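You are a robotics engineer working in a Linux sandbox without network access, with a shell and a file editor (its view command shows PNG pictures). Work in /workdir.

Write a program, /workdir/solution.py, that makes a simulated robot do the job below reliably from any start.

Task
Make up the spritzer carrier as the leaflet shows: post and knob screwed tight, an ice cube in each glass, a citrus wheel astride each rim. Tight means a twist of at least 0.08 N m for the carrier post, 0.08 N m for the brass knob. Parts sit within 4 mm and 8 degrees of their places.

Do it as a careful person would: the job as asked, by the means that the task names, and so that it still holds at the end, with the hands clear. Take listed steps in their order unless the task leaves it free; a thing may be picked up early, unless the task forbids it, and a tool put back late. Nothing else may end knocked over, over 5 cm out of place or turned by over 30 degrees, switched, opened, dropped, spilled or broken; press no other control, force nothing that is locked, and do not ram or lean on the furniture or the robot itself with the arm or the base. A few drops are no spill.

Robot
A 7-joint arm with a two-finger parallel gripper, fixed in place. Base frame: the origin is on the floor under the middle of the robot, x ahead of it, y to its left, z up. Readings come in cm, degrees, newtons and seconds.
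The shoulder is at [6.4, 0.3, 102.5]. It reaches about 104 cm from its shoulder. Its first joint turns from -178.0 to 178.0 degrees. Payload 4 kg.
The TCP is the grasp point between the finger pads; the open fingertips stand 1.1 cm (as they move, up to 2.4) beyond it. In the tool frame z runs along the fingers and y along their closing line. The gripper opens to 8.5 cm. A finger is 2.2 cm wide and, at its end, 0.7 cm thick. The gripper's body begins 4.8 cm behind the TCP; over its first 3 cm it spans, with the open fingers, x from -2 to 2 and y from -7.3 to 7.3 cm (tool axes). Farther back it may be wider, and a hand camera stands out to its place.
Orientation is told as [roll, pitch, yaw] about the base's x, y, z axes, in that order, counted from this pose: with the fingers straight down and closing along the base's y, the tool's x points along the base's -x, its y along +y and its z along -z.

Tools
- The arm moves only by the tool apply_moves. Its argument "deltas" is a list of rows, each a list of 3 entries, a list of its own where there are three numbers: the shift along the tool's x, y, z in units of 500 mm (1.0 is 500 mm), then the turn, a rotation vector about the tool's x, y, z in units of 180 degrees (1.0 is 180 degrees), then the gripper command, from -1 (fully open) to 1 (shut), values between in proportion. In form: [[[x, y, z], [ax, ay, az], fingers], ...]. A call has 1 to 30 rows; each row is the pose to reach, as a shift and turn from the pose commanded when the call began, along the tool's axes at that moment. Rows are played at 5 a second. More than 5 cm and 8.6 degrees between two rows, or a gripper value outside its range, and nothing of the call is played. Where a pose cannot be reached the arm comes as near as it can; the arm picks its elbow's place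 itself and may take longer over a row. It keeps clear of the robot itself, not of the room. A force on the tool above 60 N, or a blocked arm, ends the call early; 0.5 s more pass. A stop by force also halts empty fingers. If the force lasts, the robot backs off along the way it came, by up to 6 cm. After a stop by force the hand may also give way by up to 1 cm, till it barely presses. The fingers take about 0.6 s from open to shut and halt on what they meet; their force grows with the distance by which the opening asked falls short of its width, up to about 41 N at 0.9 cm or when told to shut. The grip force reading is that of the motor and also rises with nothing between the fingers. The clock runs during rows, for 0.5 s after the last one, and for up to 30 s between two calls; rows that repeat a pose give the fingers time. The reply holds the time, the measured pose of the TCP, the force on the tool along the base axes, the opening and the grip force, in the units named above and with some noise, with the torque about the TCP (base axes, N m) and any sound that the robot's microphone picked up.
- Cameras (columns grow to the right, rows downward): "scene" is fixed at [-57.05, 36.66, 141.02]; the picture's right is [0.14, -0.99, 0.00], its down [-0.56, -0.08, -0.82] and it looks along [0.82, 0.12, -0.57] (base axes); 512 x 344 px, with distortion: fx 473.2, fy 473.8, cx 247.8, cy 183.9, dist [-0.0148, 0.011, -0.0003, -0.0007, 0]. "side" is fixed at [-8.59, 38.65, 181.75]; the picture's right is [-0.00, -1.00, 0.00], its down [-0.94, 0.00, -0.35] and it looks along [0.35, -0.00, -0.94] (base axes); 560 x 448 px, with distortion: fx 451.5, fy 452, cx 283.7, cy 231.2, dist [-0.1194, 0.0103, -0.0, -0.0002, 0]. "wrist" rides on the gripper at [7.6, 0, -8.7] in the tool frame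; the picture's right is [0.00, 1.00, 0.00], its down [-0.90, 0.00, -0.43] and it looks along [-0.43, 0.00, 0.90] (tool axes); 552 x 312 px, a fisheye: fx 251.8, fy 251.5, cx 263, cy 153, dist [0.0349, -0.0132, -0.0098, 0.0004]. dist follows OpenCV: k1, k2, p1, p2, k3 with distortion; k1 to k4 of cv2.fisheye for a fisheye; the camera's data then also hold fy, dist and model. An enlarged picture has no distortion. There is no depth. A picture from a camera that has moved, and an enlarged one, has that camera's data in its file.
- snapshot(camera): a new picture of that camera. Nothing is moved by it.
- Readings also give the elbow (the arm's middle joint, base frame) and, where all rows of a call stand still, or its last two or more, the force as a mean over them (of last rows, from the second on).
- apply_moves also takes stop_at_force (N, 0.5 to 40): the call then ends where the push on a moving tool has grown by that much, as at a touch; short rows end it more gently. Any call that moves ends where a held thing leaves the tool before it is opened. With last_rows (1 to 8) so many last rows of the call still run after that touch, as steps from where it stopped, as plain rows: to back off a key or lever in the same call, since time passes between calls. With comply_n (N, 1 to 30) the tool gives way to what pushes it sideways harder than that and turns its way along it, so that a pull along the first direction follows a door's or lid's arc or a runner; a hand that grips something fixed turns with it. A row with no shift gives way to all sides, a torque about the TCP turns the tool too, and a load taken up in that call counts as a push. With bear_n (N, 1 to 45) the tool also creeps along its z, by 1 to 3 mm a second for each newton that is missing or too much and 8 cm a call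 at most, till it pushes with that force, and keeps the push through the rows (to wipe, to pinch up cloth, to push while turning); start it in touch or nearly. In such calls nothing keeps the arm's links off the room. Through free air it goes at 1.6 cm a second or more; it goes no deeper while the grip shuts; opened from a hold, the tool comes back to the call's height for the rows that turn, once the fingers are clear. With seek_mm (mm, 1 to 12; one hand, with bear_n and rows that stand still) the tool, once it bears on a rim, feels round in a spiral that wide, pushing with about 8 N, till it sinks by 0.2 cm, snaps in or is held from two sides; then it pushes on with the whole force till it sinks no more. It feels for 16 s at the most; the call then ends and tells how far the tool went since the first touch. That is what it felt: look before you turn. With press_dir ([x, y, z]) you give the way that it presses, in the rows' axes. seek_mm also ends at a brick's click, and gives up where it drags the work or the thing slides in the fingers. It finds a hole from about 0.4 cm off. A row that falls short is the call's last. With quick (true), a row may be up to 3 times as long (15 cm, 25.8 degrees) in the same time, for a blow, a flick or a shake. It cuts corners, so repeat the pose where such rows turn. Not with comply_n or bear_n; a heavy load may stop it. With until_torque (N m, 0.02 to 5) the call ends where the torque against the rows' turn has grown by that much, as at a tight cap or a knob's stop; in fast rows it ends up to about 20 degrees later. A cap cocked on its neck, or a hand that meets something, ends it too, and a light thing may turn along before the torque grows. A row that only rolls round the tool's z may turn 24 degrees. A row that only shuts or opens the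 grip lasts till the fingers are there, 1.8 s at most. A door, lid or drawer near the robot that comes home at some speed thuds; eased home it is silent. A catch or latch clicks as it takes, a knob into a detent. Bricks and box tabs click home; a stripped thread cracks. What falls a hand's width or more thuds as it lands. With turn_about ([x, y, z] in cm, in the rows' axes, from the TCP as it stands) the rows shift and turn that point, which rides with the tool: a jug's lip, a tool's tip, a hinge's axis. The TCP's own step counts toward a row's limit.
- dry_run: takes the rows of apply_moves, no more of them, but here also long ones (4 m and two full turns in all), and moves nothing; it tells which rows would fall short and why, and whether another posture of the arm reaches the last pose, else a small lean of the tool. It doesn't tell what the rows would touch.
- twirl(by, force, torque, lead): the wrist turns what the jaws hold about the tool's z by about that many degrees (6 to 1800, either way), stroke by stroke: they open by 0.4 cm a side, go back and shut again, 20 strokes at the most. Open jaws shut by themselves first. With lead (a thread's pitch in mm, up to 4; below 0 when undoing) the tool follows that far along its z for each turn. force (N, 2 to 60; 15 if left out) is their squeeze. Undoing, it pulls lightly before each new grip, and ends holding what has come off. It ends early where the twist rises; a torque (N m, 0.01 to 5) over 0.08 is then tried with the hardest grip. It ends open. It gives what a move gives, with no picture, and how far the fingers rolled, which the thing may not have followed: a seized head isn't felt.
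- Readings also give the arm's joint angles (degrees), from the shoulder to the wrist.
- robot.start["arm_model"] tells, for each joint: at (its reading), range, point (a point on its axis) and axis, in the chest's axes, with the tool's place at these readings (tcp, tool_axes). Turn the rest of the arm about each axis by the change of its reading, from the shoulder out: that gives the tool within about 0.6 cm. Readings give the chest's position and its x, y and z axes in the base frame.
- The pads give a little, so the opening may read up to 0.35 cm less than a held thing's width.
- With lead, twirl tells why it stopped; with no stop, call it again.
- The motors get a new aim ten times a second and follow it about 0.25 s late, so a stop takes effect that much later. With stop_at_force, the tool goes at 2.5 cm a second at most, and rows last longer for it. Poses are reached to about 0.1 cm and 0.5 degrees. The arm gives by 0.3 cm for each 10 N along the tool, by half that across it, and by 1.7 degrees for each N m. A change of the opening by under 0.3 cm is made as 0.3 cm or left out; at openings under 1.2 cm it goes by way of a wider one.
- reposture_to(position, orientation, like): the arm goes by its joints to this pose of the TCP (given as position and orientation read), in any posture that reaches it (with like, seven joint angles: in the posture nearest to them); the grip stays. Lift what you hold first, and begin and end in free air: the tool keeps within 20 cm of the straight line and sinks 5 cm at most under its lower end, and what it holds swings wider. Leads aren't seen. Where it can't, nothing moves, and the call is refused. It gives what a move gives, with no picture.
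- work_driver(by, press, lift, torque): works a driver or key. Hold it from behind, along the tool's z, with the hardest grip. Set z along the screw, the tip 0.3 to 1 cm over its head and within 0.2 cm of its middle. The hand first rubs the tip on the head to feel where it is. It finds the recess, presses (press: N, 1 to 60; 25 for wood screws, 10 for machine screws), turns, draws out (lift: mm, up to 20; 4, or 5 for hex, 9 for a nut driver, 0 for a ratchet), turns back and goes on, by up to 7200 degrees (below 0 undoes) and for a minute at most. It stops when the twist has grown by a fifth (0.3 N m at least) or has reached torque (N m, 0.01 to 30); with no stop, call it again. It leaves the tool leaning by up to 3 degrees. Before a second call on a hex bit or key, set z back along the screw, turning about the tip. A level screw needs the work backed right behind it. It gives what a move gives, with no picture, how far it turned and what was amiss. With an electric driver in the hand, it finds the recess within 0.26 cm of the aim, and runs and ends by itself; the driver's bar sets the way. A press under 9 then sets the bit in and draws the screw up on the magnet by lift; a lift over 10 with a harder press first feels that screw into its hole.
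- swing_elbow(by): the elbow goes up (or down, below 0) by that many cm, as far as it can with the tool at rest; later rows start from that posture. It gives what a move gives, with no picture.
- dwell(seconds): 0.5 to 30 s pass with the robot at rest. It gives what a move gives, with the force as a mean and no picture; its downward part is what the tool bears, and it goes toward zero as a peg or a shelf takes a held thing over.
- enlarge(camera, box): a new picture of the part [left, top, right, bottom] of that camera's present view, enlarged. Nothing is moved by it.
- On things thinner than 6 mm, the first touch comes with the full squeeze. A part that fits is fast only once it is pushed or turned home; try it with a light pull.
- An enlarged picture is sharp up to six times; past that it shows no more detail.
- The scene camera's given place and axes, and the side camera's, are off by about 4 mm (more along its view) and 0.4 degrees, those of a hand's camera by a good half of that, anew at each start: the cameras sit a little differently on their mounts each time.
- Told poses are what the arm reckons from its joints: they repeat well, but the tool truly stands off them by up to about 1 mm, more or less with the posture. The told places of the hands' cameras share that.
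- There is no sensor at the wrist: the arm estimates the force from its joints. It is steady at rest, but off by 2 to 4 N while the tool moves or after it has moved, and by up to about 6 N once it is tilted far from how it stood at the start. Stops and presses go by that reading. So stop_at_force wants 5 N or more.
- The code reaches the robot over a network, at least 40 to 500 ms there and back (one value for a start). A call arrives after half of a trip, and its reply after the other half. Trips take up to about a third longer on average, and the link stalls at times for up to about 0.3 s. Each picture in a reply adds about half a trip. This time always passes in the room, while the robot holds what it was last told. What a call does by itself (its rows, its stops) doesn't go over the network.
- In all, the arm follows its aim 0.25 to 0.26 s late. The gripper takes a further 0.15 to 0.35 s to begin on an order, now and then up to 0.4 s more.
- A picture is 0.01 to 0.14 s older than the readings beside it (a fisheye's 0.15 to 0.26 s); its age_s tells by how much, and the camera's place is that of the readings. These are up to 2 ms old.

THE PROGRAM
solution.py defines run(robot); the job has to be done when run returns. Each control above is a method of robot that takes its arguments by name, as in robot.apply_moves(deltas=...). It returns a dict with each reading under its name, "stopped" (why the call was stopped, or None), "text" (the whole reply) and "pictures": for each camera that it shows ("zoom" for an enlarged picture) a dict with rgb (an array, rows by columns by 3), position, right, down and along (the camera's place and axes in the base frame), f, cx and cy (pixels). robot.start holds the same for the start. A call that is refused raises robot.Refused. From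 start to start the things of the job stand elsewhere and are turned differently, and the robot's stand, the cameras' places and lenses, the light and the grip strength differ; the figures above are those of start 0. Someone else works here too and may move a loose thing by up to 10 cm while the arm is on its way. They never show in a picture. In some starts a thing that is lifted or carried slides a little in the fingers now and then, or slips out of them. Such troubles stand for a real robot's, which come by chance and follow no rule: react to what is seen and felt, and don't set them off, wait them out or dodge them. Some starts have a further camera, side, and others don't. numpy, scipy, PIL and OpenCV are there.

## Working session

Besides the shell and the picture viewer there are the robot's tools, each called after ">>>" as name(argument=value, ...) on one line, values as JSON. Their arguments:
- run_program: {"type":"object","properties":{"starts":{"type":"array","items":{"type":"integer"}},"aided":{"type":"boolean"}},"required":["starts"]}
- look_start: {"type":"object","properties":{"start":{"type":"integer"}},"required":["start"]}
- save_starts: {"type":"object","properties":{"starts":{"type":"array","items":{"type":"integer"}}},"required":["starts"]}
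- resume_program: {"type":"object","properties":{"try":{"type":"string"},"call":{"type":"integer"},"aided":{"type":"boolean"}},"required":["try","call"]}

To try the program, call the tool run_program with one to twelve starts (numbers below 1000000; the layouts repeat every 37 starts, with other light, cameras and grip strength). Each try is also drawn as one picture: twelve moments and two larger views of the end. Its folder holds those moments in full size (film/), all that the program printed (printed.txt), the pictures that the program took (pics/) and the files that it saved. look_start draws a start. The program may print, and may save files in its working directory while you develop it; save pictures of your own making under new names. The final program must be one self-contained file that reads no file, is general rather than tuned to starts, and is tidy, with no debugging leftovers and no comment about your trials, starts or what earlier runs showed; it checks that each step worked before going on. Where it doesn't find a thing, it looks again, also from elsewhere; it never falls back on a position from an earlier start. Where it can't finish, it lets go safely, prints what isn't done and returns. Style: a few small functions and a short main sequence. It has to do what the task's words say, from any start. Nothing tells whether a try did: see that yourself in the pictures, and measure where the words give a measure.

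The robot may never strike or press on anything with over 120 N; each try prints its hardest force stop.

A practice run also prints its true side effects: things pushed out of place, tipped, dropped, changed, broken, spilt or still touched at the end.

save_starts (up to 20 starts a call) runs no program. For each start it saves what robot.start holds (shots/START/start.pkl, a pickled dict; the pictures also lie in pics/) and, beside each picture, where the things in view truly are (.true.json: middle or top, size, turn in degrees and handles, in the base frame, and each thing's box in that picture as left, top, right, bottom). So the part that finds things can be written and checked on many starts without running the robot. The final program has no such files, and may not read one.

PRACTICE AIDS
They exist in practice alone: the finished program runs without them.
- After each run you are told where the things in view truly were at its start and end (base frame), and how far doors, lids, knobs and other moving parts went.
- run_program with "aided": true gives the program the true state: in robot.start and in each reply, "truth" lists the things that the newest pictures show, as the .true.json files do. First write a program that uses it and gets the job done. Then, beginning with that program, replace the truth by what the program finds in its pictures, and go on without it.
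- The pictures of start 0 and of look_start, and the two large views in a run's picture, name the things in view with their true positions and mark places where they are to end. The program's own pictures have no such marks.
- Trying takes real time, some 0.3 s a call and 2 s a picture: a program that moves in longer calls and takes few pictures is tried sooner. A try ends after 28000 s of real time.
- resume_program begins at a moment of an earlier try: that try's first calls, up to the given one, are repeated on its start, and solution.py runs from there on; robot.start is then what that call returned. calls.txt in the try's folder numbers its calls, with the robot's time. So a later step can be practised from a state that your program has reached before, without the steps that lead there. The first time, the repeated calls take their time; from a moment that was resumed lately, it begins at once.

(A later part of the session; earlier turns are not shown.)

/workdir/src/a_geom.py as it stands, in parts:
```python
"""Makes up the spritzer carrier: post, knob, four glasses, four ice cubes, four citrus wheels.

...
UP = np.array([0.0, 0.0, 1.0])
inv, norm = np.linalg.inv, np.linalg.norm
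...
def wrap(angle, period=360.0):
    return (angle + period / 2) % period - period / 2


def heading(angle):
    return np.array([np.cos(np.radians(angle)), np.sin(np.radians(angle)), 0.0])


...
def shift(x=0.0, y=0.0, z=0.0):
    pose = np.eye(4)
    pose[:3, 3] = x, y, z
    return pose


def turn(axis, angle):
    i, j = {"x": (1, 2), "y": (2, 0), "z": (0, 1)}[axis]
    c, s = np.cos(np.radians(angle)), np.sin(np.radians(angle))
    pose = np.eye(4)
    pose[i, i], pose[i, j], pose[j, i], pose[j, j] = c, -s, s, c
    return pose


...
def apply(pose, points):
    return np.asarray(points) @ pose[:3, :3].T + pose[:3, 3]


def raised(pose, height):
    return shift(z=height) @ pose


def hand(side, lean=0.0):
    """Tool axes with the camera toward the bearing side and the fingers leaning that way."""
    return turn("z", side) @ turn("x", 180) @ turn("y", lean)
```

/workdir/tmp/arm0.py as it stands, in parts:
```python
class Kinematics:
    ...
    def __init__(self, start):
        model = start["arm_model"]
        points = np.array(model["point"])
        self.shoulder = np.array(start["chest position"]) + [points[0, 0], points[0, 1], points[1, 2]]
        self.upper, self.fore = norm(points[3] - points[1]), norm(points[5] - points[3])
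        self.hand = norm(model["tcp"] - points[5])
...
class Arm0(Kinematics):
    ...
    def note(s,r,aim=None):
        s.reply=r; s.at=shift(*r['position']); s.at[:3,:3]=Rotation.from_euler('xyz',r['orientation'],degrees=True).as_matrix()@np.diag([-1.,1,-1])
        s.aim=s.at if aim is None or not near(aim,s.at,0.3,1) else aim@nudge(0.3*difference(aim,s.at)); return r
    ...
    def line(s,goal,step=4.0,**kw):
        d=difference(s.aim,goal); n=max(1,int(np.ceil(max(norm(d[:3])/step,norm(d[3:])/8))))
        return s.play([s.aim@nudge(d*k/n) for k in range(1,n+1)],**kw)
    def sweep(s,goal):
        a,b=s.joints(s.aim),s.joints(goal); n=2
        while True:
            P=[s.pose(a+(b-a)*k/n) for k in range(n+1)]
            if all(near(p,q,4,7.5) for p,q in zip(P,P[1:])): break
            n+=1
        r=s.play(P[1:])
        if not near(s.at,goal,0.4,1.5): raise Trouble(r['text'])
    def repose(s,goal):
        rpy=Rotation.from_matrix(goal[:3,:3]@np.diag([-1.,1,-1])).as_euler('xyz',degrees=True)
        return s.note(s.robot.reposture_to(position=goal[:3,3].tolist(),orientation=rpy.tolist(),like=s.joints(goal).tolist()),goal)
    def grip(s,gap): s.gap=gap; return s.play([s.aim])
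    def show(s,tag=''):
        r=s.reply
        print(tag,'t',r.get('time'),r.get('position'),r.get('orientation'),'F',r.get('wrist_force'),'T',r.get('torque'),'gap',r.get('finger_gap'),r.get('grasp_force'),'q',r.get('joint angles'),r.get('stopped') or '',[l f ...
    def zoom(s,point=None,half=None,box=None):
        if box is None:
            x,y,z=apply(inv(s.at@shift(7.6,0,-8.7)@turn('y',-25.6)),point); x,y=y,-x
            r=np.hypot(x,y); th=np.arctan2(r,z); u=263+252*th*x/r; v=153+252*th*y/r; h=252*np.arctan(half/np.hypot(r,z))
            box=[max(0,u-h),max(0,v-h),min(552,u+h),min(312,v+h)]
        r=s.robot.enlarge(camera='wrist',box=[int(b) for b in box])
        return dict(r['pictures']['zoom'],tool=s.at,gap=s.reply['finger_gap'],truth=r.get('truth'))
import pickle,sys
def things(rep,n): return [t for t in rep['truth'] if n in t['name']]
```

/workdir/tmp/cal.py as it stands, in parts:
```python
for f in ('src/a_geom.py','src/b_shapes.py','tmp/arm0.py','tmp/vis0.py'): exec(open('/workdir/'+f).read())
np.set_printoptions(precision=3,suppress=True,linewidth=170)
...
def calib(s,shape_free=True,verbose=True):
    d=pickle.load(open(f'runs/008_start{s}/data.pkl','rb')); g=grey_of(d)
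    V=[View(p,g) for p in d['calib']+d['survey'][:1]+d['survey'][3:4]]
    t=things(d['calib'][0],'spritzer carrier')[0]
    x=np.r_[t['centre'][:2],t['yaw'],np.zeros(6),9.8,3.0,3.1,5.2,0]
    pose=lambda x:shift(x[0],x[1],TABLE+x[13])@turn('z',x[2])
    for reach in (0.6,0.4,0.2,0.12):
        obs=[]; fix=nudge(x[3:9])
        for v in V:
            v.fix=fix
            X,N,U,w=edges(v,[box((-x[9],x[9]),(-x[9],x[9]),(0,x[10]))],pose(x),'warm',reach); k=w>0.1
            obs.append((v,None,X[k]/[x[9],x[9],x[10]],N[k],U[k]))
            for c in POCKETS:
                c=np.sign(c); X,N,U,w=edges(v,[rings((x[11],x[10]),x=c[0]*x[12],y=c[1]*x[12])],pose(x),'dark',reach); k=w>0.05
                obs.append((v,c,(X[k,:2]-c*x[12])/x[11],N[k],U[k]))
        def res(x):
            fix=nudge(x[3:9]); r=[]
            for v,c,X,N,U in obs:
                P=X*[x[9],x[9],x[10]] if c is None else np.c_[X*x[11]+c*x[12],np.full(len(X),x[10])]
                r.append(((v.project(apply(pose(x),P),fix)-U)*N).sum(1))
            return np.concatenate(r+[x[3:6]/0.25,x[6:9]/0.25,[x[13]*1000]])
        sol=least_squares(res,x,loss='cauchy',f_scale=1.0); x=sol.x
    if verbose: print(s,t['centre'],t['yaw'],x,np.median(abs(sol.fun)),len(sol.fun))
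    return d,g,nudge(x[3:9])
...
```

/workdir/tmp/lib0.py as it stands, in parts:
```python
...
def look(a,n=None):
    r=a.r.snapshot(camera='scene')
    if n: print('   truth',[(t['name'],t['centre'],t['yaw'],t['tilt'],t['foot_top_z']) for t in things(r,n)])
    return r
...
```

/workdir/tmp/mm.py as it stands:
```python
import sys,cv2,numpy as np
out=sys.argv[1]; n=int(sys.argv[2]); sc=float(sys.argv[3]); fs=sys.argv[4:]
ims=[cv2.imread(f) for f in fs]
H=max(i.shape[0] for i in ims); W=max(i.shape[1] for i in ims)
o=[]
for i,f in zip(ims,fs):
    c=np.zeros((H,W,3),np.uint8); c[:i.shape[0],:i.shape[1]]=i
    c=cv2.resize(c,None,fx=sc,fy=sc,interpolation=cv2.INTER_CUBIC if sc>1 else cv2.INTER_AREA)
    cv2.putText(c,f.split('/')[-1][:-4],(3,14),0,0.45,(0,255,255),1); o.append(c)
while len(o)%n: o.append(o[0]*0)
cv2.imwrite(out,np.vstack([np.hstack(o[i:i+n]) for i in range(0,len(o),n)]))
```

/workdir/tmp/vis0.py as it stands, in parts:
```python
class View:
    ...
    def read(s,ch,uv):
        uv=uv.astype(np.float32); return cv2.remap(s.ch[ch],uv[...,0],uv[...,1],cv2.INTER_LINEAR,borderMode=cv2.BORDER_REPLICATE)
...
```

View /workdir/tmp/a.png

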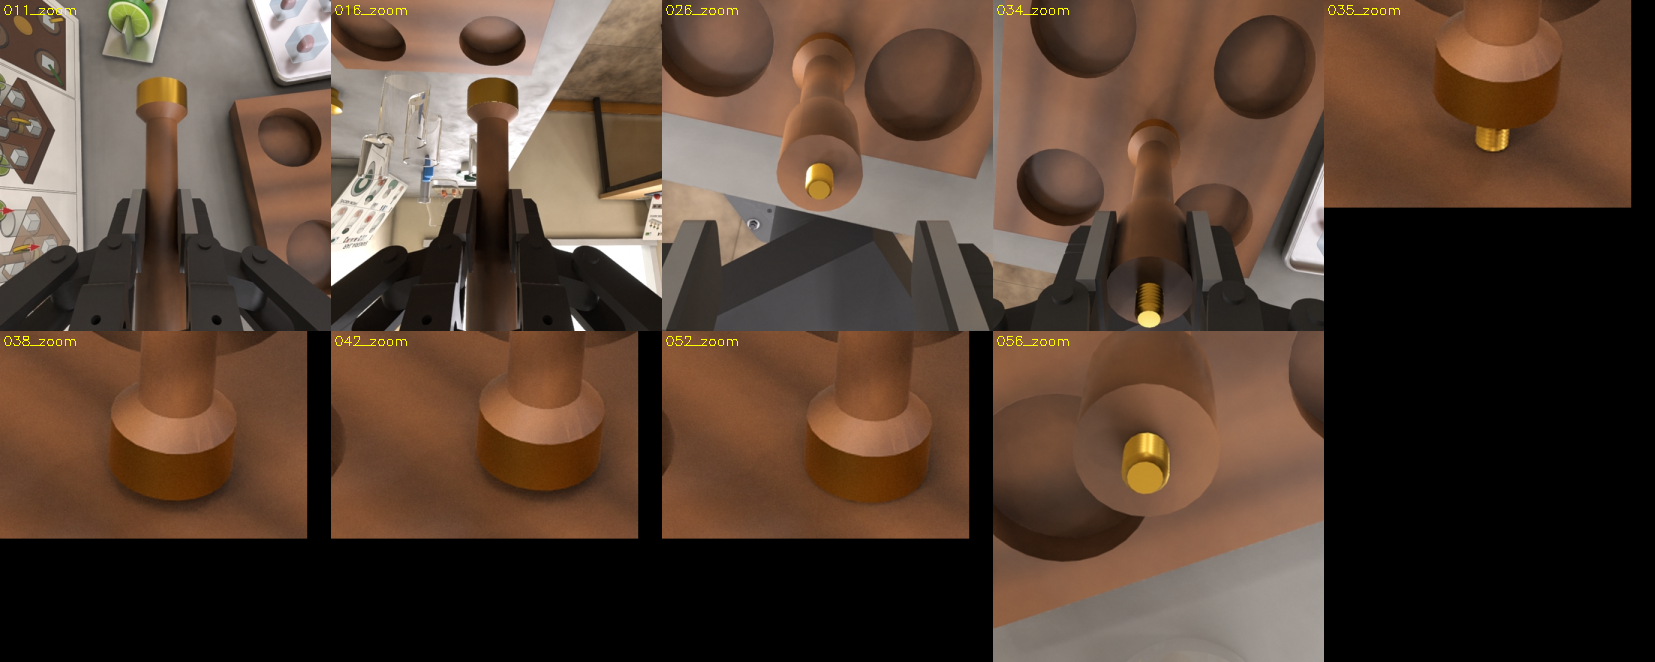

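```bash
cd /workdir; sed -i 's/r.get(.stopped.) or ..,\[l for l/[l[:70] for l/' tmp/arm0.py; cat > solution.py <<'E'
for f in ('src/a_geom.py','src/b_shapes.py','tmp/arm0.py'): exec(open('/workdir/'+f).read())
def run(robot):
    sys.stdout=open('log.txt','w',buffering=1)
    S=pickle.load(open('/workdir/shots/0/start.pkl','rb'))
    robot.start.update({k:v for k,v in robot.dwell(seconds=0.5).items()}); robot.start['arm_model']=S['arm_model']
    a=Arm0(robot); out=[]; a.gap=5
    def T(n,at=None):
        ts=things(robot.snapshot(camera='scene'),n)+things(robot.snapshot(camera='wrist'),n)
        ts=sorted(ts,key=lambda t:norm(np.array(t['centre'][:2])-(a.at[:2,3] if at is None else at[:2])))[:1]
        print('      truth',[(t['name'],t['centre'],t['yaw'],t['tilt'],t['foot_top_z']) for t in ts]); return ts[0] if ts else None
    def pic(tag,p,h): out.append(dict(a.zoom(p,h),name=tag))
    def scene(P,half):
        c=S['pictures']['scene']; q=np.array(P)-c['position']; z=q@c['along']; u=c['cx']+c['f']*(q@c['right'])/z; v=c['cy']+c['f']*(q@c['down'])/z; h=half*c['f']/z
        robot.enlarge(camera='scene',box=[int(u-1.5*h),int(v-h),int(u+1.5*h),int(v+h)])
    C=np.array([23.87,36.85,76.8]); cy=-134.2
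    a.repose(shift(C[0],C[1],98)@hand(100)); a.line(shift(C[0],C[1],88.7)@hand(100))
    for tq in (0.12,0.2,0.3):
        a.note(robot.twirl(by=60,force=30,torque=tq,lead=1.25)); a.show('twirl %.2f'%tq); T('post'); T('spritzer carrier')
    a.grip(5); a.line(raised(a.aim,10)); a.repose(shift(C[0],C[1],98)@hand(60))
    C[:2]=T('post')['centre'][:2]
    k=np.array(T('knob')['centre']); P=shift(k[0],k[1],74+1.6+2.2)@hand(90)
    a.gap=6; a.sweep(raised(P,12)); a.line(P); a.grip(0); a.show('knob'); a.line(raised(P,18)); a.show('up'); T('knob'); pic('knob held',apply(a.at,[0,0,2]),4)
    Q=shift(C[0],C[1],89.3+1.6+2.2)@hand(90); a.sweep(raised(Q,2.5)); pic('knob over',apply(a.at,[0,0,4]),5); a.line(raised(Q,1.4)); a.line(raised(Q,-0.3),stop_at_force=6); a.show('touch'); T('knob'); scene(C+13*UP,3)
    a.note(robot.twirl(by=1800,force=30,torque=0.2,lead=1.25)); a.show('twirl'); T('knob'); T('post'); T('spritzer carrier'); scene(C+13*UP,3)
    a.grip(6); a.line(raised(a.aim,6)); a.repose(shift(C[0],C[1],100)@hand(60)); C[:2]=T('post')['centre'][:2]; cy=T('spritzer carrier')['yaw']
    side=wrap(cy+45+180); K=C+5.39*2**.5*heading(side)
    g=np.array(T('glass',np.array([15.5,52.7]))['centre']); P=shift(g[0],g[1],82.5-0.8)@hand(side)
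    a.gap=8.5; a.sweep(raised(P,14)); a.line(P); a.grip(0); a.show('glass'); a.line(raised(P,5)); a.show('up'); T('glass'); pic('glass held',apply(a.at,[0,0,2]),6)
    Q=shift(K[0],K[1],76.8+8.5-0.8)@hand(side); a.line(raised(Q,2)); pic('glass over',apply(a.at,[0,0,4]),8); a.line(raised(Q,0.6)); a.line(raised(Q,-3),stop_at_force=6); a.show('touch'); t=T('glass'); a.grip(8); T('glass')
    a.line(raised(a.aim,16)); pic('glass in',K+6*UP,6); K[:2]=t['centre'][:2]; rim=t['foot_top_z'][1]
    t=T('cube',np.array([31.4,22.4])); c=np.array(t['centre']); s=side+45+wrap(t['yaw']-side-45,90); P=shift(c[0],c[1],77.3-0.9+2.35)@hand(s)
    a.gap=4.5; a.sweep(raised(P,20)); a.line(P); a.grip(0); a.show('cube'); a.line(raised(P,20)); a.show('up'); T('cube'); pic('cube held',apply(a.at,[0,0,2.5]),4)
    Q=shift(K[0],K[1],rim+2.35)@hand(side+45); a.sweep(raised(Q,14)); a.line(raised(Q,2.5)); pic('cube over',apply(a.at,[0,0,4]),5); a.line(raised(Q,-4),stop_at_force=5); a.show('touch'); T('cube'); T('glass'); scene(K+7*UP,5)
    a.line(raised(a.aim,0.2)); a.grip(3.3); a.show('drop'); T('cube'); T('glass'); a.line(raised(a.aim,18)); pic('cube in',K+2*UP,5)
    t=T('lime',np.array([51.7,37.3])); c=np.array(t['centre']); P=shift(c[0],c[1],79.3-1.7+2.4)@hand(t['yaw'])
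    a.gap=3; a.sweep(raised(P,18)); a.line(P); a.grip(0); a.show('wheel'); a.line(raised(P,18)); a.show('up'); T('lime'); pic('wheel held',apply(a.at,[0,0,3]),4)
    W=K+2.78*heading(side); Q=shift(W[0],W[1],rim+2.4-1.7+2.4)@hand(side); a.sweep(raised(Q,10)); a.line(raised(Q,3)); pic('wheel over',apply(a.at,[0,0,4]),5); scene(W+9*UP,4); a.line(raised(Q,-1.5),stop_at_force=5); a.show('touch'); T('lime'); T('glass'); scene(W+8*UP,4)
    a.grip(2.5); T('lime'); a.line(raised(a.aim,10)); T('lime'); T('glass'); pic('wheel on',W+7*UP,5); scene(W+8*UP,4)
    pickle.dump(out,open('data.pkl','wb'))
E
tail -2 runs/009_start0/calls.txt
```

```text
47 167.4 s apply_moves
48 167.7 s enlarge
```

>>> resume_program(try="009_start0", call=48, aided=true)

```text
start 0: the program ran to its end; ended at 413 s after 129 calls; force stops 1, the hardest at 66 N; side effects: sp ice broken; picture: runs/010_start0/film.png
truly, at the start (base frame, cm): spritzer carrier middle [23.4, 37.8, 76.0], turned -133.0 degrees; spritzer glass middle [-5.1, 58.3, 78.2], turned -19.0 degrees; berry ice cube middle [31.4, 22.4, 75.9], turned -46.0 degrees; lime wheel middle [51.7, 37.3, 76.9], turned 28.0 degrees; spritzer glass middle [8.3, 77.5, 78.2], turned -112.0 degrees; berry ice cube middle [36.0, 18.6, 75.9], turned -42.0 degrees; lemon wheel middle [54.1, 32.6, 76.9], turned 28.0 degrees; spritzer glass middle [15.5, 52.7, 78.2], turned 99.0 degrees; berry ice cube middle [35.2, 27.0, 75.9], turned -38.0 degrees; lime wheel middle [56.5, 28.0, 76.9], turned 28.0 degrees; spritzer glass middle [8.4, 59.4, 78.2], turned -35.0 degrees; berry ice cube middle [39.8, 23.2, 75.9], turned -34.0 degrees; lemon wheel middle [59.0, 23.4, 76.9], turned 28.0 degrees; carrier post middle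 [35.7, 51.1, 75.4], turned 129.0 degrees; brass knob middle [21.5, 63.2, 75.6], turned -137.0 degrees; ice dish middle [35.6, 22.8, 74.6], turned -40.0 degrees
truly, at the end (base frame, cm): spritzer carrier middle [23.9, 36.9, 76.0], turned -135.0 degrees; spritzer glass middle [-5.1, 58.3, 78.2], turned -19.0 degrees; berry ice cube middle [57.4, 39.2, 76.4], turned -159.0 degrees; lime wheel middle [51.5, 37.3, 76.9], turned 28.0 degrees; spritzer glass middle [8.3, 77.5, 78.2], turned -112.0 degrees; berry ice cube middle [36.0, 18.6, 75.9], turned -42.0 degrees; lemon wheel middle [54.1, 32.6, 76.9], turned 28.0 degrees; spritzer glass middle [56.6, 39.0, 78.5], turned -16.0 degrees; berry ice cube middle [35.2, 27.0, 75.9], turned -38.0 degrees; lime wheel middle [56.5, 28.0, 76.9], turned 28.0 degrees; spritzer glass middle [8.4, 59.4, 78.2], turned -35.0 degrees; berry ice cube middle [39.8, 23.2, 75.9], turned -34.0 degrees; lemon wheel middle [58.9, 23.5, 76.9], turned 28.0 degrees; carrier post middle [23.9, 36.9, 83.6], turned -47.0 degrees; brass knob middle [23.9, 36.9, 91.4], turned 22.0 degrees; leaflet middle [50.5, 61.9, 87.3], turned -43.0 degrees
```

```bash
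cd /workdir; d=$(ls -d runs/* | tail -1); cat $d/log.txt | sed 's/ q \[[^]]*\]//' | cut -c1-300; python3 tmp/mm.py tmp/a.png 5 0.6 $(ls $d/pics/*zoom.png | tail -16)
```

```text
twirl 0.12 t 191.7 [23.82, 36.83, 88.7] [0.0, -0.1, -81.9] F [-0.3, 0.4, -0.2] T [0.03, -0.07, -0.14] gap 3.84 0.0 ['fingers rolled: 1.0', 'strokes: 2', 'stopped: the twist at the wrist rose to the torque asked for']
      truth [('carrier post', [23.9, 36.9, 83.6], -46.0, 0, [76.8, 90.3])]
      truth [('spritzer carrier', [23.9, 36.9, 76.0], -134.0, 0, [74.0, 78.0])]
twirl 0.20 t 206.2 [23.83, 36.78, 88.7] [-0.1, -0.2, -89.5] F [-0.2, 2.3, -0.8] T [-0.31, -0.13, -0.09] gap 3.88 0.0 ['fingers rolled: 2.0', 'strokes: 2', 'stopped: the twist at the wrist rose to the torque asked for']
      truth [('carrier post', [23.9, 36.9, 83.6], -48.0, 0, [76.8, 90.3])]
      truth [('spritzer carrier', [23.9, 36.9, 76.0], -135.0, 0, [74.0, 78.0])]
twirl 0.30 t 220.9 [23.8, 36.8, 88.72] [-0.1, -0.3, -106.8] F [-0.6, 1.1, 0.8] T [-0.13, 0.0, -0.06] gap 3.84 0.1 ['fingers rolled: 2.0', 'strokes: 2', 'stopped: the twist at the wrist rose to the torque asked for']
      truth [('carrier post', [23.9, 36.9, 83.6], -47.0, 0, [76.8, 90.3])]
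      truth [('spritzer carrier', [23.9, 36.9, 76.0], -135.0, 0, [74.0, 78.0])]
      truth [('carrier post', [23.9, 36.9, 83.6], -47.0, 0, [76.8, 90.3])]
      truth [('brass knob', [21.5, 63.2, 75.6], -137.0, 0, [74.0, 77.3])]
knob t 236.7 [21.55, 63.25, 77.9] [-0.1, 0.1, -89.9] F [0.0, 2.3, 0.4] T [-0.3, 0.02, 0.05] gap 3.81 41.3 
up t 239.4 [21.49, 63.26, 95.7] [0.1, 0.1, -90.0] F [-0.3, 0.7, 0.2] T [-0.02, -0.02, 0.05] gap 3.81 40.7 
      truth [('brass knob', [21.5, 63.2, 93.4], -137.0, 0, [91.8, 95.1])]
touch t 246.5 [23.84, 36.93, 94.03] [-0.1, 0.1, -89.9] F [-0.4, 1.1, 2.0] T [-0.19, 0.02, -0.02] gap 3.81 40.9 ['stopped in row 1: the force on the tool changed by as much as was aske']
      truth [('brass knob', [23.9, 36.9, 91.7], -137.0, 0, [90.1, 93.4])]
twirl t 313.7 [23.85, 36.86, 93.84] [0.8, 0.5, 69.7] F [-0.6, 1.1, 0.0] T [-0.08, -0.12, -0.08] gap 5.68 0.0 ['fingers rolled: 920.0', 'strokes: 6']
      truth [('brass knob', [23.9, 36.9, 91.4], 22.0, 0, [89.8, 93.1])]
      truth [('carrier post', [23.9, 36.9, 83.6], -47.0, 0, [76.8, 90.3])]
      truth [('spritzer carrier', [23.9, 36.9, 76.0], -135.0, 0, [74.0, 78.0])]
      truth [('carrier post', [23.9, 36.9, 83.6], -47.0, 0, [76.8, 90.3])]
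      truth [('spritzer carrier', [23.9, 36.9, 76.0], -135.0, 0, [74.0, 78.0])]
      truth [('spritzer glass', [15.5, 52.7, 78.2], 99.0, 0, [74.0, 82.5])]
glass t 337.6 [15.5, 52.64, 81.72] [0.0, 0.0, -89.9] F [0.2, 1.3, 0.3] T [-0.12, -0.03, -0.07] gap 5.71 40.6 
up t 338.8 [15.5, 52.65, 86.71] [-0.1, -0.1, -89.9] F [-1.0, 0.8, -1.6] T [-0.12, -0.21, -0.07] gap 5.71 40.8 
      truth [('spritzer glass', [15.5, 52.7, 83.2], 99.0, 0, [79.0, 87.5])]
touch t 345.5 [23.86, 44.49, 82.92] [0.1, 0.0, -89.9] F [0.4, 0.0, 0.3] T [-0.14, 0.17, 0.04] gap 5.71 40.4 ['stopped in row 1: the force on the tool changed by as much as was aske']
      truth [('spritzer glass', [23.9, 44.5, 79.5], 99.0, 0, [75.2, 83.7])]
      truth [('spritzer glass', [24.0, 44.6, 79.4], 99.0, 0, [75.2, 83.7])]
      truth [('berry ice cube', [31.4, 22.4, 75.9], -46.0, 0, [74.5, 77.3])]
cube t 358.1 [31.34, 22.4, 78.78] [0.0, 0.0, -46.0] F [-1.3, 0.6, 1.9] T [-0.09, -0.13, -0.07] gap 1.6 40.5 
up t 360.1 [31.34, 22.44, 98.75] [-0.1, 0.0, -46.0] F [-0.9, 0.9, -1.5] T [-0.15, -0.05, 0.04] gap 1.48 40.9 
      truth [('berry ice cube', [31.4, 22.5, 95.9], -46.0, 1, [94.4, 97.3])]
touch t 370.9 [23.84, 44.6, 82.07] [-0.2, -0.1, -45.1] F [-0.8, 1.0, 1.1] T [-0.07, -0.12, 0.02] gap 1.48 40.6 
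      truth [('berry ice cube', [23.9, 44.6, 79.2], -45.0, 1, [77.8, 80.7])]
      truth [('spritzer glass', [24.0, 44.6, 79.4], 99.0, 0, [75.2, 83.7])]
drop t 380.1 [23.96, 44.6, 82.29] [0.2, 0.3, -45.2] F [-0.5, 0.6, 1.1] T [-0.02, 0.02, -0.04] gap 2.07 0.0 
      truth [('berry ice cube', [24.0, 44.7, 77.5], -45.0, 0, [76.1, 78.9])]
      truth [('spritzer glass', [24.0, 44.6, 79.5], 99.0, 0, [75.2, 83.8])]
      truth [('lime wheel', [51.7, 37.3, 76.9], 28.0, 0, [74.5, 79.3])]
wheel t 393.4 [52.7, 38.04, 86.02] [0.0, 2.0, -151.5] F [-0.5, 0.5, 0.8] T [0.02, -0.06, 0.01] gap 0.0 30.9 ['stops so far: 1, the hardest at 66 N']
up t 394.8 [51.68, 37.21, 97.87] [-0.1, 0.2, -152.1] F [-0.8, 1.0, -0.9] T [-0.16, -0.19, -0.14] gap 0.0 31.5 ['stops so far: 1, the hardest at 66 N']
      truth [('lime wheel', [51.5, 37.3, 76.9], 28.0, 0, [74.5, 79.3])]
touch t 403.6 [23.84, 47.31, 85.22] [0.2, 0.2, -89.9] F [-1.0, 0.5, 0.5] T [-0.03, -0.12, -0.1] gap 0.0 31.2 ['stops so far: 1, the hardest at 66 N']
      truth [('lime wheel', [51.5, 37.3, 76.9], 28.0, 0, [74.5, 79.3])]
      truth [('spritzer glass', [8.4, 59.4, 78.2], -35.0, 0, [74.0, 82.5])]
      truth [('lime wheel', [51.5, 37.3, 76.9], 28.0, 0, [74.5, 79.3])]
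      truth [('lime wheel', [51.5, 37.3, 76.9], 28.0, 0, [74.5, 79.3])]
      truth [('spritzer glass', [8.4, 59.4, 78.2], -35.0, 0, [74.0, 82.5])]
```

View /workdir/tmp/a.png

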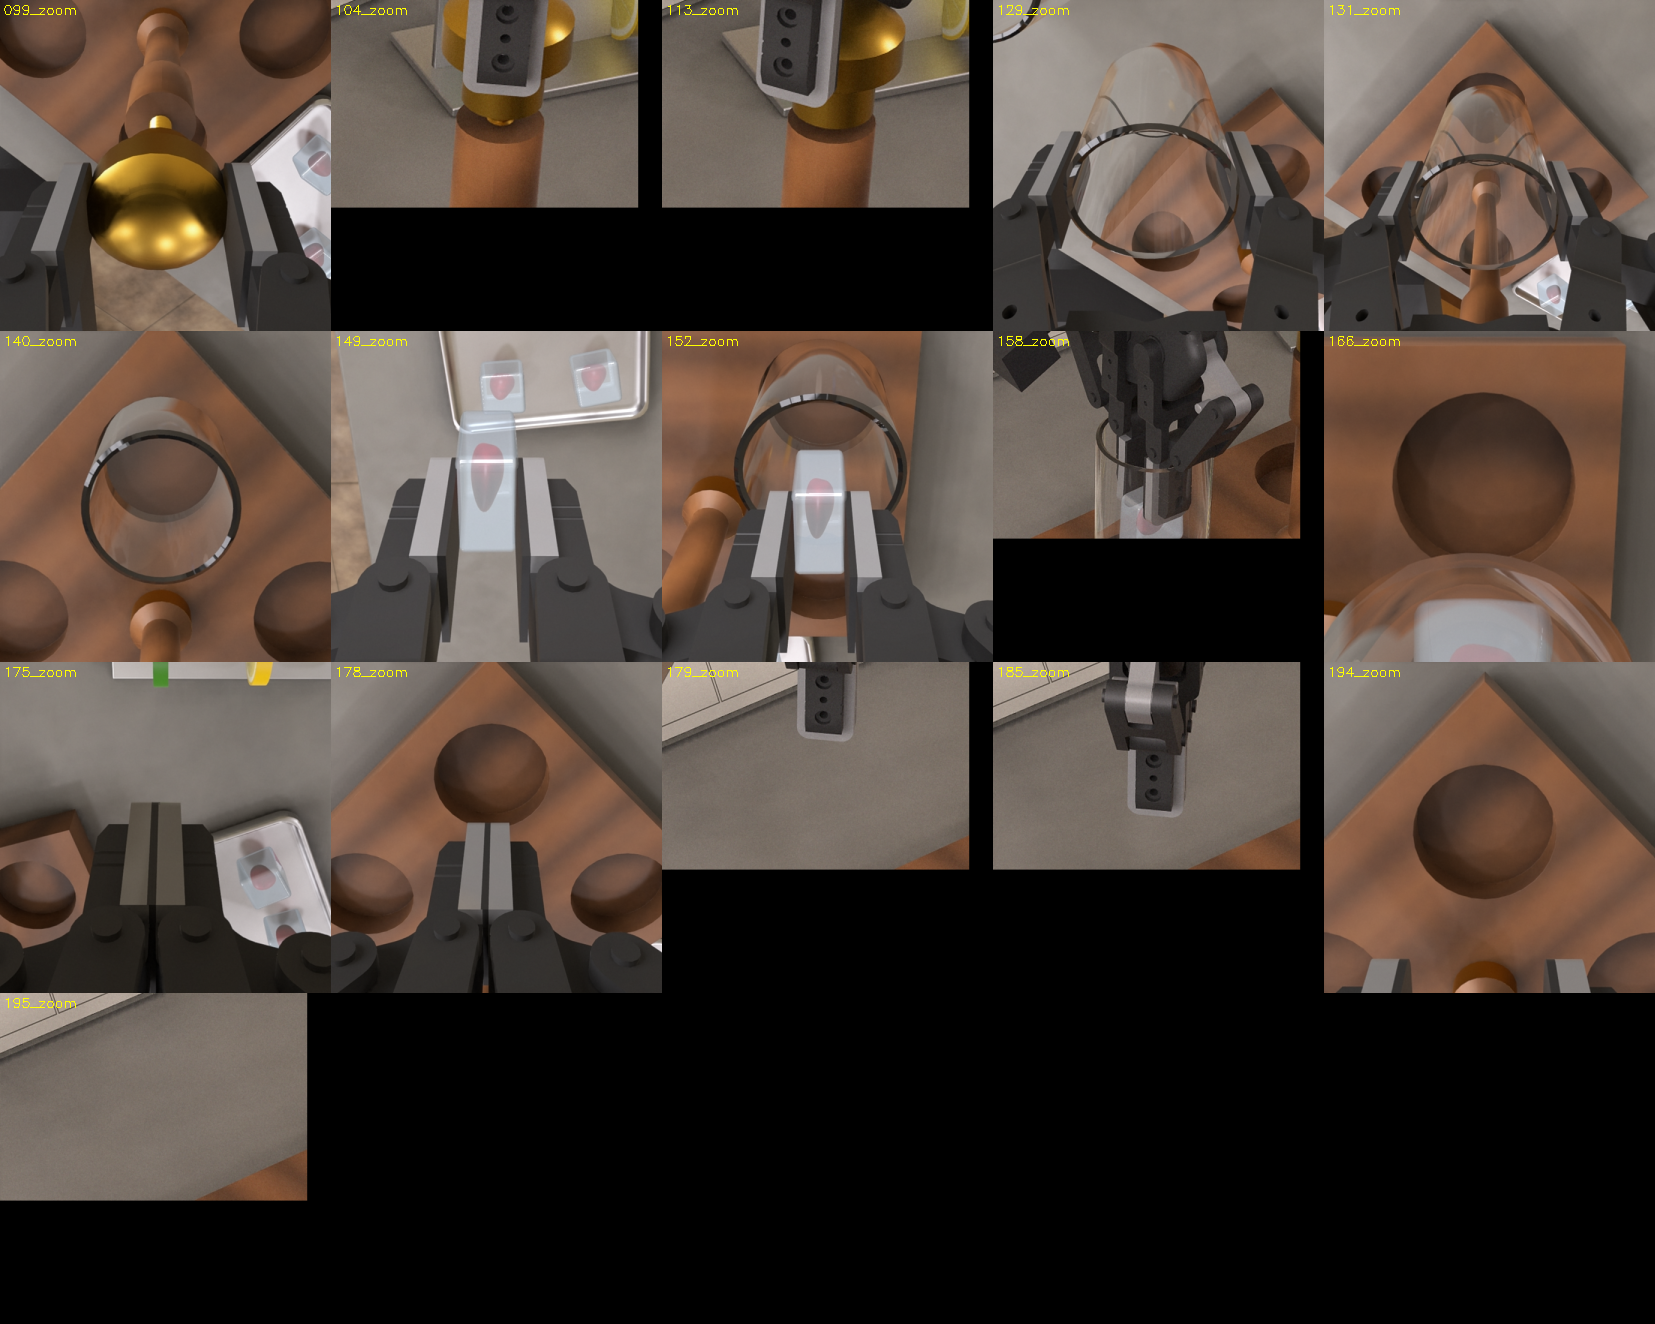

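```bash
cd /workdir; grep -n "" runs/010_start0/calls.txt | sed -n 58,80p | tr '\n' ';'; cat > tmp/exp.py <<'E'
for f in ('src/a_geom.py','src/b_shapes.py','tmp/arm0.py'): exec(open('/workdir/'+f).read())
S=pickle.load(open('/workdir/shots/0/start.pkl','rb'))
def setup(robot,gap):
    global a,out,R
    sys.stdout=open('log.txt','w',buffering=1); R=robot
    robot.start.update(robot.dwell(seconds=0.5)); robot.start['arm_model']=S['arm_model']
    a=Arm0(robot); out=[]; a.gap=gap
def T(n,at=None):
    ts=things(R.snapshot(camera='scene'),n)+things(R.snapshot(camera='wrist'),n)
    ts=sorted(ts,key=lambda t:norm(np.array(t['centre'][:2])-(a.at[:2,3] if at is None else at[:2])))[:1]
    print('      truth',[(t['name'],t['centre'],t['yaw'],t['tilt'],t['foot_top_z']) for t in ts]); return ts[0] if ts else None
def pic(tag,p,h): out.append(dict(a.zoom(p,h),name=tag))
def scene(P,half):
    c=S['pictures']['scene']; q=np.array(P)-c['position']; z=q@c['along']; u=c['cx']+c['f']*(q@c['right'])/z; v=c['cy']+c['f']*(q@c['down'])/z; h=half*c['f']/z
    z=R.enlarge(camera='scene',box=[int(u-1.5*h),int(v-h),int(u+1.5*h),int(v+h)]); out.append(dict(z['pictures']['zoom'],name='scene',tool=a.at))
E
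cat > solution.py <<'E'
exec(open('/workdir/tmp/exp.py').read())
def run(robot):
    setup(robot,5)
    C=np.array([23.87,36.87,76.8])
    a.repose(shift(C[0],C[1],98)@hand(60))
    for at,short in (([31.4,22.4],0.05),([36,18.6],0.15),([35.2,27],0.3),([39.8,23.2],0.45)):
        t=T('cube',np.array(at)); c=np.array(t['centre']); s=40+wrap(t['yaw']-40,90); P=shift(c[0],c[1],77.3-0.9+2.35)@hand(s)
        a.gap=4.2; a.sweep(raised(P,18)); a.line(P); a.grip(2.8-short); a.show('cube %.2f'%short); a.line(raised(P,8)); a.note(robot.dwell(seconds=5)); a.show('up'); T('cube')
        a.line(raised(P,0.1)); a.grip(4); a.line(raised(P,18)); T('cube')
    for at,short in (([51.7,37.3],0.1),([54.1,32.6],0.3),([56.5,28],0.8)):
        t=T('wheel',np.array(at)); c=np.array(t['centre']); P=shift(c[0],c[1],79.3-1.7+2.4)@hand(t['yaw'])
        a.gap=3; a.sweep(raised(P,12)); a.line(P); a.grip(0.8-short); a.show('wheel %.2f'%short); a.line(raised(P,5)); a.note(robot.dwell(seconds=5)); a.show('up'); T('wheel')
        if short==0.1: a.line(raised(P,12)); a.line(raised(P,12)@turn('z',-70)); scene(c+12*UP,3.5); pic('wheel held',apply(a.at,[0,0,3]),4); a.line(raised(P,12))
        a.line(raised(P,3)); a.line(raised(P,-0.5),stop_at_force=5); a.show('back'); a.grip(3); a.line(raised(P,12)); T('wheel')
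    k=np.array([21.5,63.2]); P=shift(k[0],k[1],74+1.6+2.2)@hand(90)
    a.gap=6; a.sweep(shift(30,40,100)@hand(60)); a.sweep(raised(P,18)); a.line(P); a.grip(0); a.line(raised(P,21)); pic('knob held',apply(a.at,[0,0,2]),4); scene(apply(a.at,[0,0,2]),3)
    Q=shift(C[0],C[1],89.3+1.6+2.2)@hand(90); a.sweep(raised(Q,3))
    for dx in (0.5,0.3,0.2,0.1,-0.3,-0.2,-0.1,0):
        q=shift(x=dx)@Q; a.line(raised(q,2.5)); a.line(raised(q,1.6)); a.line(raised(q,-0.3),stop_at_force=8); a.show('touch %.1f'%dx); T('knob')
    scene(C+13*UP,3)
    for i in range(5):
        r=a.note(robot.twirl(by=720,force=30,torque=0.2,lead=1.25)); a.show('twirl'); T('knob')
        if r['stopped']: break
    scene(C+13*UP,3); T('post')
    pickle.dump(out,open('data.pkl','wb'))
E
```

```text
58:58 206.5 s snapshot;59:59 207.0 s snapshot;60:60 207.4 s snapshot;61:61 207.9 s snapshot;62:62 220.9 s twirl;63:63 221.2 s snapshot;64:64 221.7 s snapshot;65:65 222.1 s snapshot;66:66 222.6 s snapshot;67:67 224.2 s apply_moves;68:68 225.7 s apply_moves;69:69 227.5 s reposture_to;70:70 227.9 s snapshot;71:71 228.3 s snapshot;72:72 228.8 s snapshot;73:73 229.2 s snapshot;74:74 232.6 s apply_moves;75:75 234.7 s apply_moves;76:76 236.7 s apply_moves;77:77 239.4 s apply_moves;78:78 239.8 s snapshot;79:79 240.2 s snapshot;80:80 240.7 s enlarge;
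```

>>> resume_program(try="009_start0", call=48, aided=true)

```text
start 0: the program ran to its end; ended at 593 s after 172 calls; force stops 0; side effects: none; picture: runs/011_start0/film.png
truly, at the start (base frame, cm): spritzer carrier middle [23.4, 37.8, 76.0], turned -133.0 degrees; spritzer glass middle [-5.1, 58.3, 78.2], turned -19.0 degrees; berry ice cube middle [31.4, 22.4, 75.9], turned -46.0 degrees; lime wheel middle [51.7, 37.3, 76.9], turned 28.0 degrees; spritzer glass middle [8.3, 77.5, 78.2], turned -112.0 degrees; berry ice cube middle [36.0, 18.6, 75.9], turned -42.0 degrees; lemon wheel middle [54.1, 32.6, 76.9], turned 28.0 degrees; spritzer glass middle [15.5, 52.7, 78.2], turned 99.0 degrees; berry ice cube middle [35.2, 27.0, 75.9], turned -38.0 degrees; lime wheel middle [56.5, 28.0, 76.9], turned 28.0 degrees; spritzer glass middle [8.4, 59.4, 78.2], turned -35.0 degrees; berry ice cube middle [39.8, 23.2, 75.9], turned -34.0 degrees; lemon wheel middle [59.0, 23.4, 76.9], turned 28.0 degrees; carrier post middle [35.7, 51.1, 75.4], turned 129.0 degrees; brass knob middle [21.5, 63.2, 75.6], turned -137.0 degrees; ice dish middle [35.6, 22.8, 74.6], turned -40.0 degrees
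truly, at the end (base frame, cm): spritzer carrier middle [23.8, 37.1, 76.0], turned -135.0 degrees; spritzer glass middle [-5.1, 58.3, 78.2], turned -19.0 degrees; berry ice cube middle [31.4, 22.3, 75.9], turned -46.0 degrees; lime wheel middle [51.7, 37.3, 76.9], turned 28.0 degrees; spritzer glass middle [8.3, 77.5, 78.2], turned -112.0 degrees; berry ice cube middle [36.1, 18.7, 75.9], turned -42.0 degrees; lemon wheel middle [54.1, 32.7, 76.9], turned 28.0 degrees; spritzer glass middle [15.5, 52.7, 78.2], turned 99.0 degrees; berry ice cube middle [35.2, 26.9, 75.9], turned -38.0 degrees; lime wheel middle [56.5, 28.0, 76.9], turned 28.0 degrees; spritzer glass middle [8.4, 59.4, 78.2], turned -35.0 degrees; berry ice cube middle [39.8, 23.0, 75.9], turned -34.0 degrees; lemon wheel middle [59.0, 23.5, 76.9], turned 28.0 degrees; carrier post middle [23.8, 37.1, 83.6], turned -49.0 degrees; brass knob middle [23.8, 37.1, 91.0], turned 24.0 degrees; ice dish middle [35.6, 22.8, 74.6], turned -40.0 degrees
```

```bash
cd /workdir; d=$(ls -d runs/* | tail -1); cat $d/log.txt | sed 's/ q \[[^]]*\]//; s/ T \[[^]]*\]//; s/stopped in row 1: the force.*/STOP/' | cut -c1-200; python3 tmp/mm.py tmp/a.png 3 0.9 $(ls $d/pics/*zoom.png | tail -6)
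```

```text
      truth [('berry ice cube', [31.4, 22.4, 75.9], -46.0, 0, [74.5, 77.3])]
cube 0.05 t 182.5 [31.43, 22.39, 78.75] [-0.1, 0.0, -136.1] F [-0.4, 0.6, -0.8] gap 2.81 0.3 
up t 189.6 [31.4, 22.42, 86.76] [-0.1, 0.0, -136.1] F [0.0, 0.9, -0.5] gap 2.81 0.9 
      truth [('berry ice cube', [31.4, 22.4, 83.9], -46.0, 0, [82.5, 85.3])]
      truth [('berry ice cube', [31.4, 22.3, 75.9], -46.0, 0, [74.5, 77.3])]
      truth [('berry ice cube', [36.0, 18.6, 75.9], -42.0, 0, [74.5, 77.3])]
cube 0.15 t 201.6 [36.0, 18.53, 78.78] [0.2, -0.1, -132.0] F [0.6, 1.3, -0.3] gap 2.64 6.8 
up t 208.7 [35.98, 18.58, 86.74] [0.2, -0.1, -132.0] F [0.3, 1.4, -0.1] gap 2.64 6.1 
      truth [('berry ice cube', [36.0, 18.6, 83.9], -42.0, 0, [82.5, 85.3])]
      truth [('berry ice cube', [36.1, 18.7, 75.9], -42.0, 0, [74.5, 77.3])]
      truth [('berry ice cube', [35.2, 27.0, 75.9], -38.0, 0, [74.5, 77.3])]
cube 0.30 t 222.4 [35.22, 27.03, 78.78] [0.1, 0.2, -128.1] F [0.9, 1.5, -0.3] gap 2.69 4.9 
up t 229.4 [35.22, 27.04, 86.74] [0.1, 0.2, -128.1] F [0.0, 0.4, -0.7] gap 2.69 5.2 
      truth [('berry ice cube', [35.2, 27.0, 83.9], -38.0, 0, [82.5, 85.3])]
      truth [('berry ice cube', [35.2, 26.9, 75.9], -38.0, 0, [74.5, 77.3])]
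      truth [('berry ice cube', [39.8, 23.2, 75.9], -34.0, 0, [74.5, 77.3])]
cube 0.45 t 241.5 [39.85, 23.23, 78.79] [0.1, 0.2, -123.8] F [-0.6, 1.0, 1.6] gap 2.6 10.0 
up t 248.7 [39.83, 23.2, 86.73] [-0.2, 0.1, -123.9] F [-0.6, 0.7, -0.4] gap 2.6 9.7 
      truth [('berry ice cube', [39.8, 23.1, 83.8], -34.0, 0, [82.4, 85.3])]
      truth [('berry ice cube', [39.8, 23.0, 75.9], -34.0, 0, [74.5, 77.3])]
      truth [('lime wheel', [51.7, 37.3, 76.9], 28.0, 0, [74.5, 79.3])]
wheel 0.10 t 261.1 [51.7, 37.27, 80.07] [0.0, -0.1, -151.9] F [1.0, -0.2, 0.0] gap 0.8 2.8 
up t 268.7 [51.69, 37.3, 84.98] [0.0, 0.0, -152.0] F [-1.1, 0.1, 0.2] gap 0.8 29.9 
      truth [('lime wheel', [51.7, 37.3, 81.8], 28.0, 0, [79.5, 84.2])]
back t 281.7 [51.67, 37.32, 80.07] [0.0, 0.1, -152.3] F [-1.4, 1.7, 1.3] gap 0.8 30.3 ['STOP
      truth [('lime wheel', [51.7, 37.3, 76.9], 28.0, 0, [74.5, 79.3])]
      truth [('lemon wheel', [54.1, 32.7, 76.9], 28.0, 0, [74.5, 79.3])]
wheel 0.30 t 291.0 [54.09, 32.67, 79.96] [0.0, 0.0, -151.8] F [0.4, 0.2, 0.9] gap 0.8 11.0 
up t 298.1 [54.13, 32.69, 84.95] [0.0, 0.0, -151.8] F [-1.2, 2.1, -0.3] gap 0.8 11.4 
      truth [('lemon wheel', [54.1, 32.7, 81.9], 28.0, 0, [79.5, 84.3])]
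back t 302.6 [54.07, 32.65, 79.97] [0.0, -0.1, -152.3] F [-0.9, 0.8, 1.4] gap 0.8 11.0 ['STOP
      truth [('lemon wheel', [54.1, 32.7, 76.9], 28.0, 0, [74.5, 79.3])]
      truth [('lime wheel', [56.6, 28.1, 76.9], 28.0, 0, [74.5, 79.3])]
wheel 0.80 t 313.4 [56.65, 28.13, 80.09] [0.0, 0.0, -152.2] F [-0.1, 0.9, -1.3] gap 0.8 40.5 
up t 320.6 [56.6, 28.08, 84.93] [0.1, -0.1, -151.7] F [-0.8, 1.5, 0.2] gap 0.8 41.0 
      truth [('lime wheel', [56.5, 28.0, 81.8], 28.0, 0, [79.4, 84.1])]
back t 325.1 [56.58, 28.07, 80.09] [0.1, -0.1, -152.2] F [-1.1, 1.2, 1.2] gap 0.8 40.5 ['STOP
      truth [('lime wheel', [56.5, 28.0, 76.9], 28.0, 0, [74.5, 79.3])]
touch 0.5 t 348.9 [24.31, 36.86, 94.18] [0.0, 0.1, -89.8] F [-0.3, 1.2, 0.2] gap 3.81 41.2 ['STOP
      truth [('brass knob', [24.3, 36.8, 92.0], -137.0, 0, [90.3, 93.6])]
touch 0.3 t 353.6 [24.17, 36.81, 94.18] [0.0, 0.0, -90.3] F [-2.5, 0.4, 1.4] gap 3.81 40.8 ['STOP
      truth [('brass knob', [24.2, 36.7, 92.0], -137.0, 0, [90.3, 93.6])]
touch 0.2 t 358.1 [24.05, 36.91, 94.16] [0.0, -0.1, -89.8] F [-1.5, 1.0, 0.9] gap 3.81 41.0 ['STOP
      truth [('brass knob', [24.1, 36.8, 92.0], -137.0, 0, [90.3, 93.6])]
touch 0.1 t 362.7 [23.86, 36.98, 93.97] [0.2, 0.2, -89.8] F [-0.6, 2.8, 0.5] gap 3.81 40.7 ['STOP
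      truth [('brass knob', [23.9, 36.9, 91.7], -137.0, 0, [90.1, 93.4])]
touch -0.3 t 368.3 [23.59, 36.92, 93.96] [0.0, -0.3, -90.2] F [0.2, 0.6, 1.3] gap 3.81 40.8 ['STOP
      truth [('brass knob', [23.6, 36.9, 91.7], -137.0, 0, [90.1, 93.4])]
touch -0.2 t 374.4 [23.72, 36.85, 94.19] [-0.1, 0.2, -90.1] F [0.0, 1.6, 0.0] gap 3.81 41.1 ['STOP
      truth [('brass knob', [23.7, 36.8, 92.0], -137.0, 0, [90.3, 93.6])]
touch -0.1 t 378.9 [23.76, 36.84, 94.21] [0.0, -0.3, -90.0] F [-2.0, 1.4, 0.9] gap 3.81 40.9 ['STOP
      truth [('brass knob', [23.8, 36.8, 92.0], -137.0, 0, [90.3, 93.6])]
touch 0.0 t 383.4 [23.86, 36.91, 94.18] [0.0, 0.2, -90.0] F [-0.7, 0.7, 0.5] gap 3.81 40.8 ['STOP
      truth [('brass knob', [23.9, 36.9, 92.0], -137.0, 1, [90.3, 93.6])]
twirl t 436.1 [23.81, 37.08, 93.89] [0.0, 0.3, 89.6] F [0.0, -0.1, 0.8] gap 5.68 0.0 ['fingers rolled: 720.0', 'strokes: 5']
      truth [('brass knob', [23.8, 37.1, 91.6], -139.0, 0, [89.9, 93.2])]
twirl t 498.8 [23.79, 37.11, 93.7] [-0.4, -0.3, 89.7] F [0.0, 0.6, 0.9] gap 5.68 0.0 ['fingers rolled: 720.0', 'strokes: 5']
      truth [('brass knob', [23.8, 37.1, 91.3], -139.0, 0, [89.7, 93.0])]
twirl t 561.4 [23.83, 37.07, 93.58] [0.3, 0.0, 90.1] F [-0.6, 0.3, 0.6] gap 5.64 0.0 ['fingers rolled: 720.0', 'strokes: 5']
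      truth [('brass knob', [23.8, 37.1, 91.1], -139.0, 0, [89.4, 92.7])]
twirl t 590.6 [23.84, 37.08, 93.55] [0.4, 0.2, 129.8] F [-0.4, 0.8, 0.8] gap 5.64 0.1 ['fingers rolled: 164.0', 'strokes: 3', 'stopped: the twist at the wrist rose to the torque asked for']
      truth [('brass knob', [23.8, 37.1, 91.0], 24.0, 0, [89.3, 92.6])]
      truth [('carrier post', [23.8, 37.1, 83.6], -49.0, 0, [76.8, 90.3])]
```

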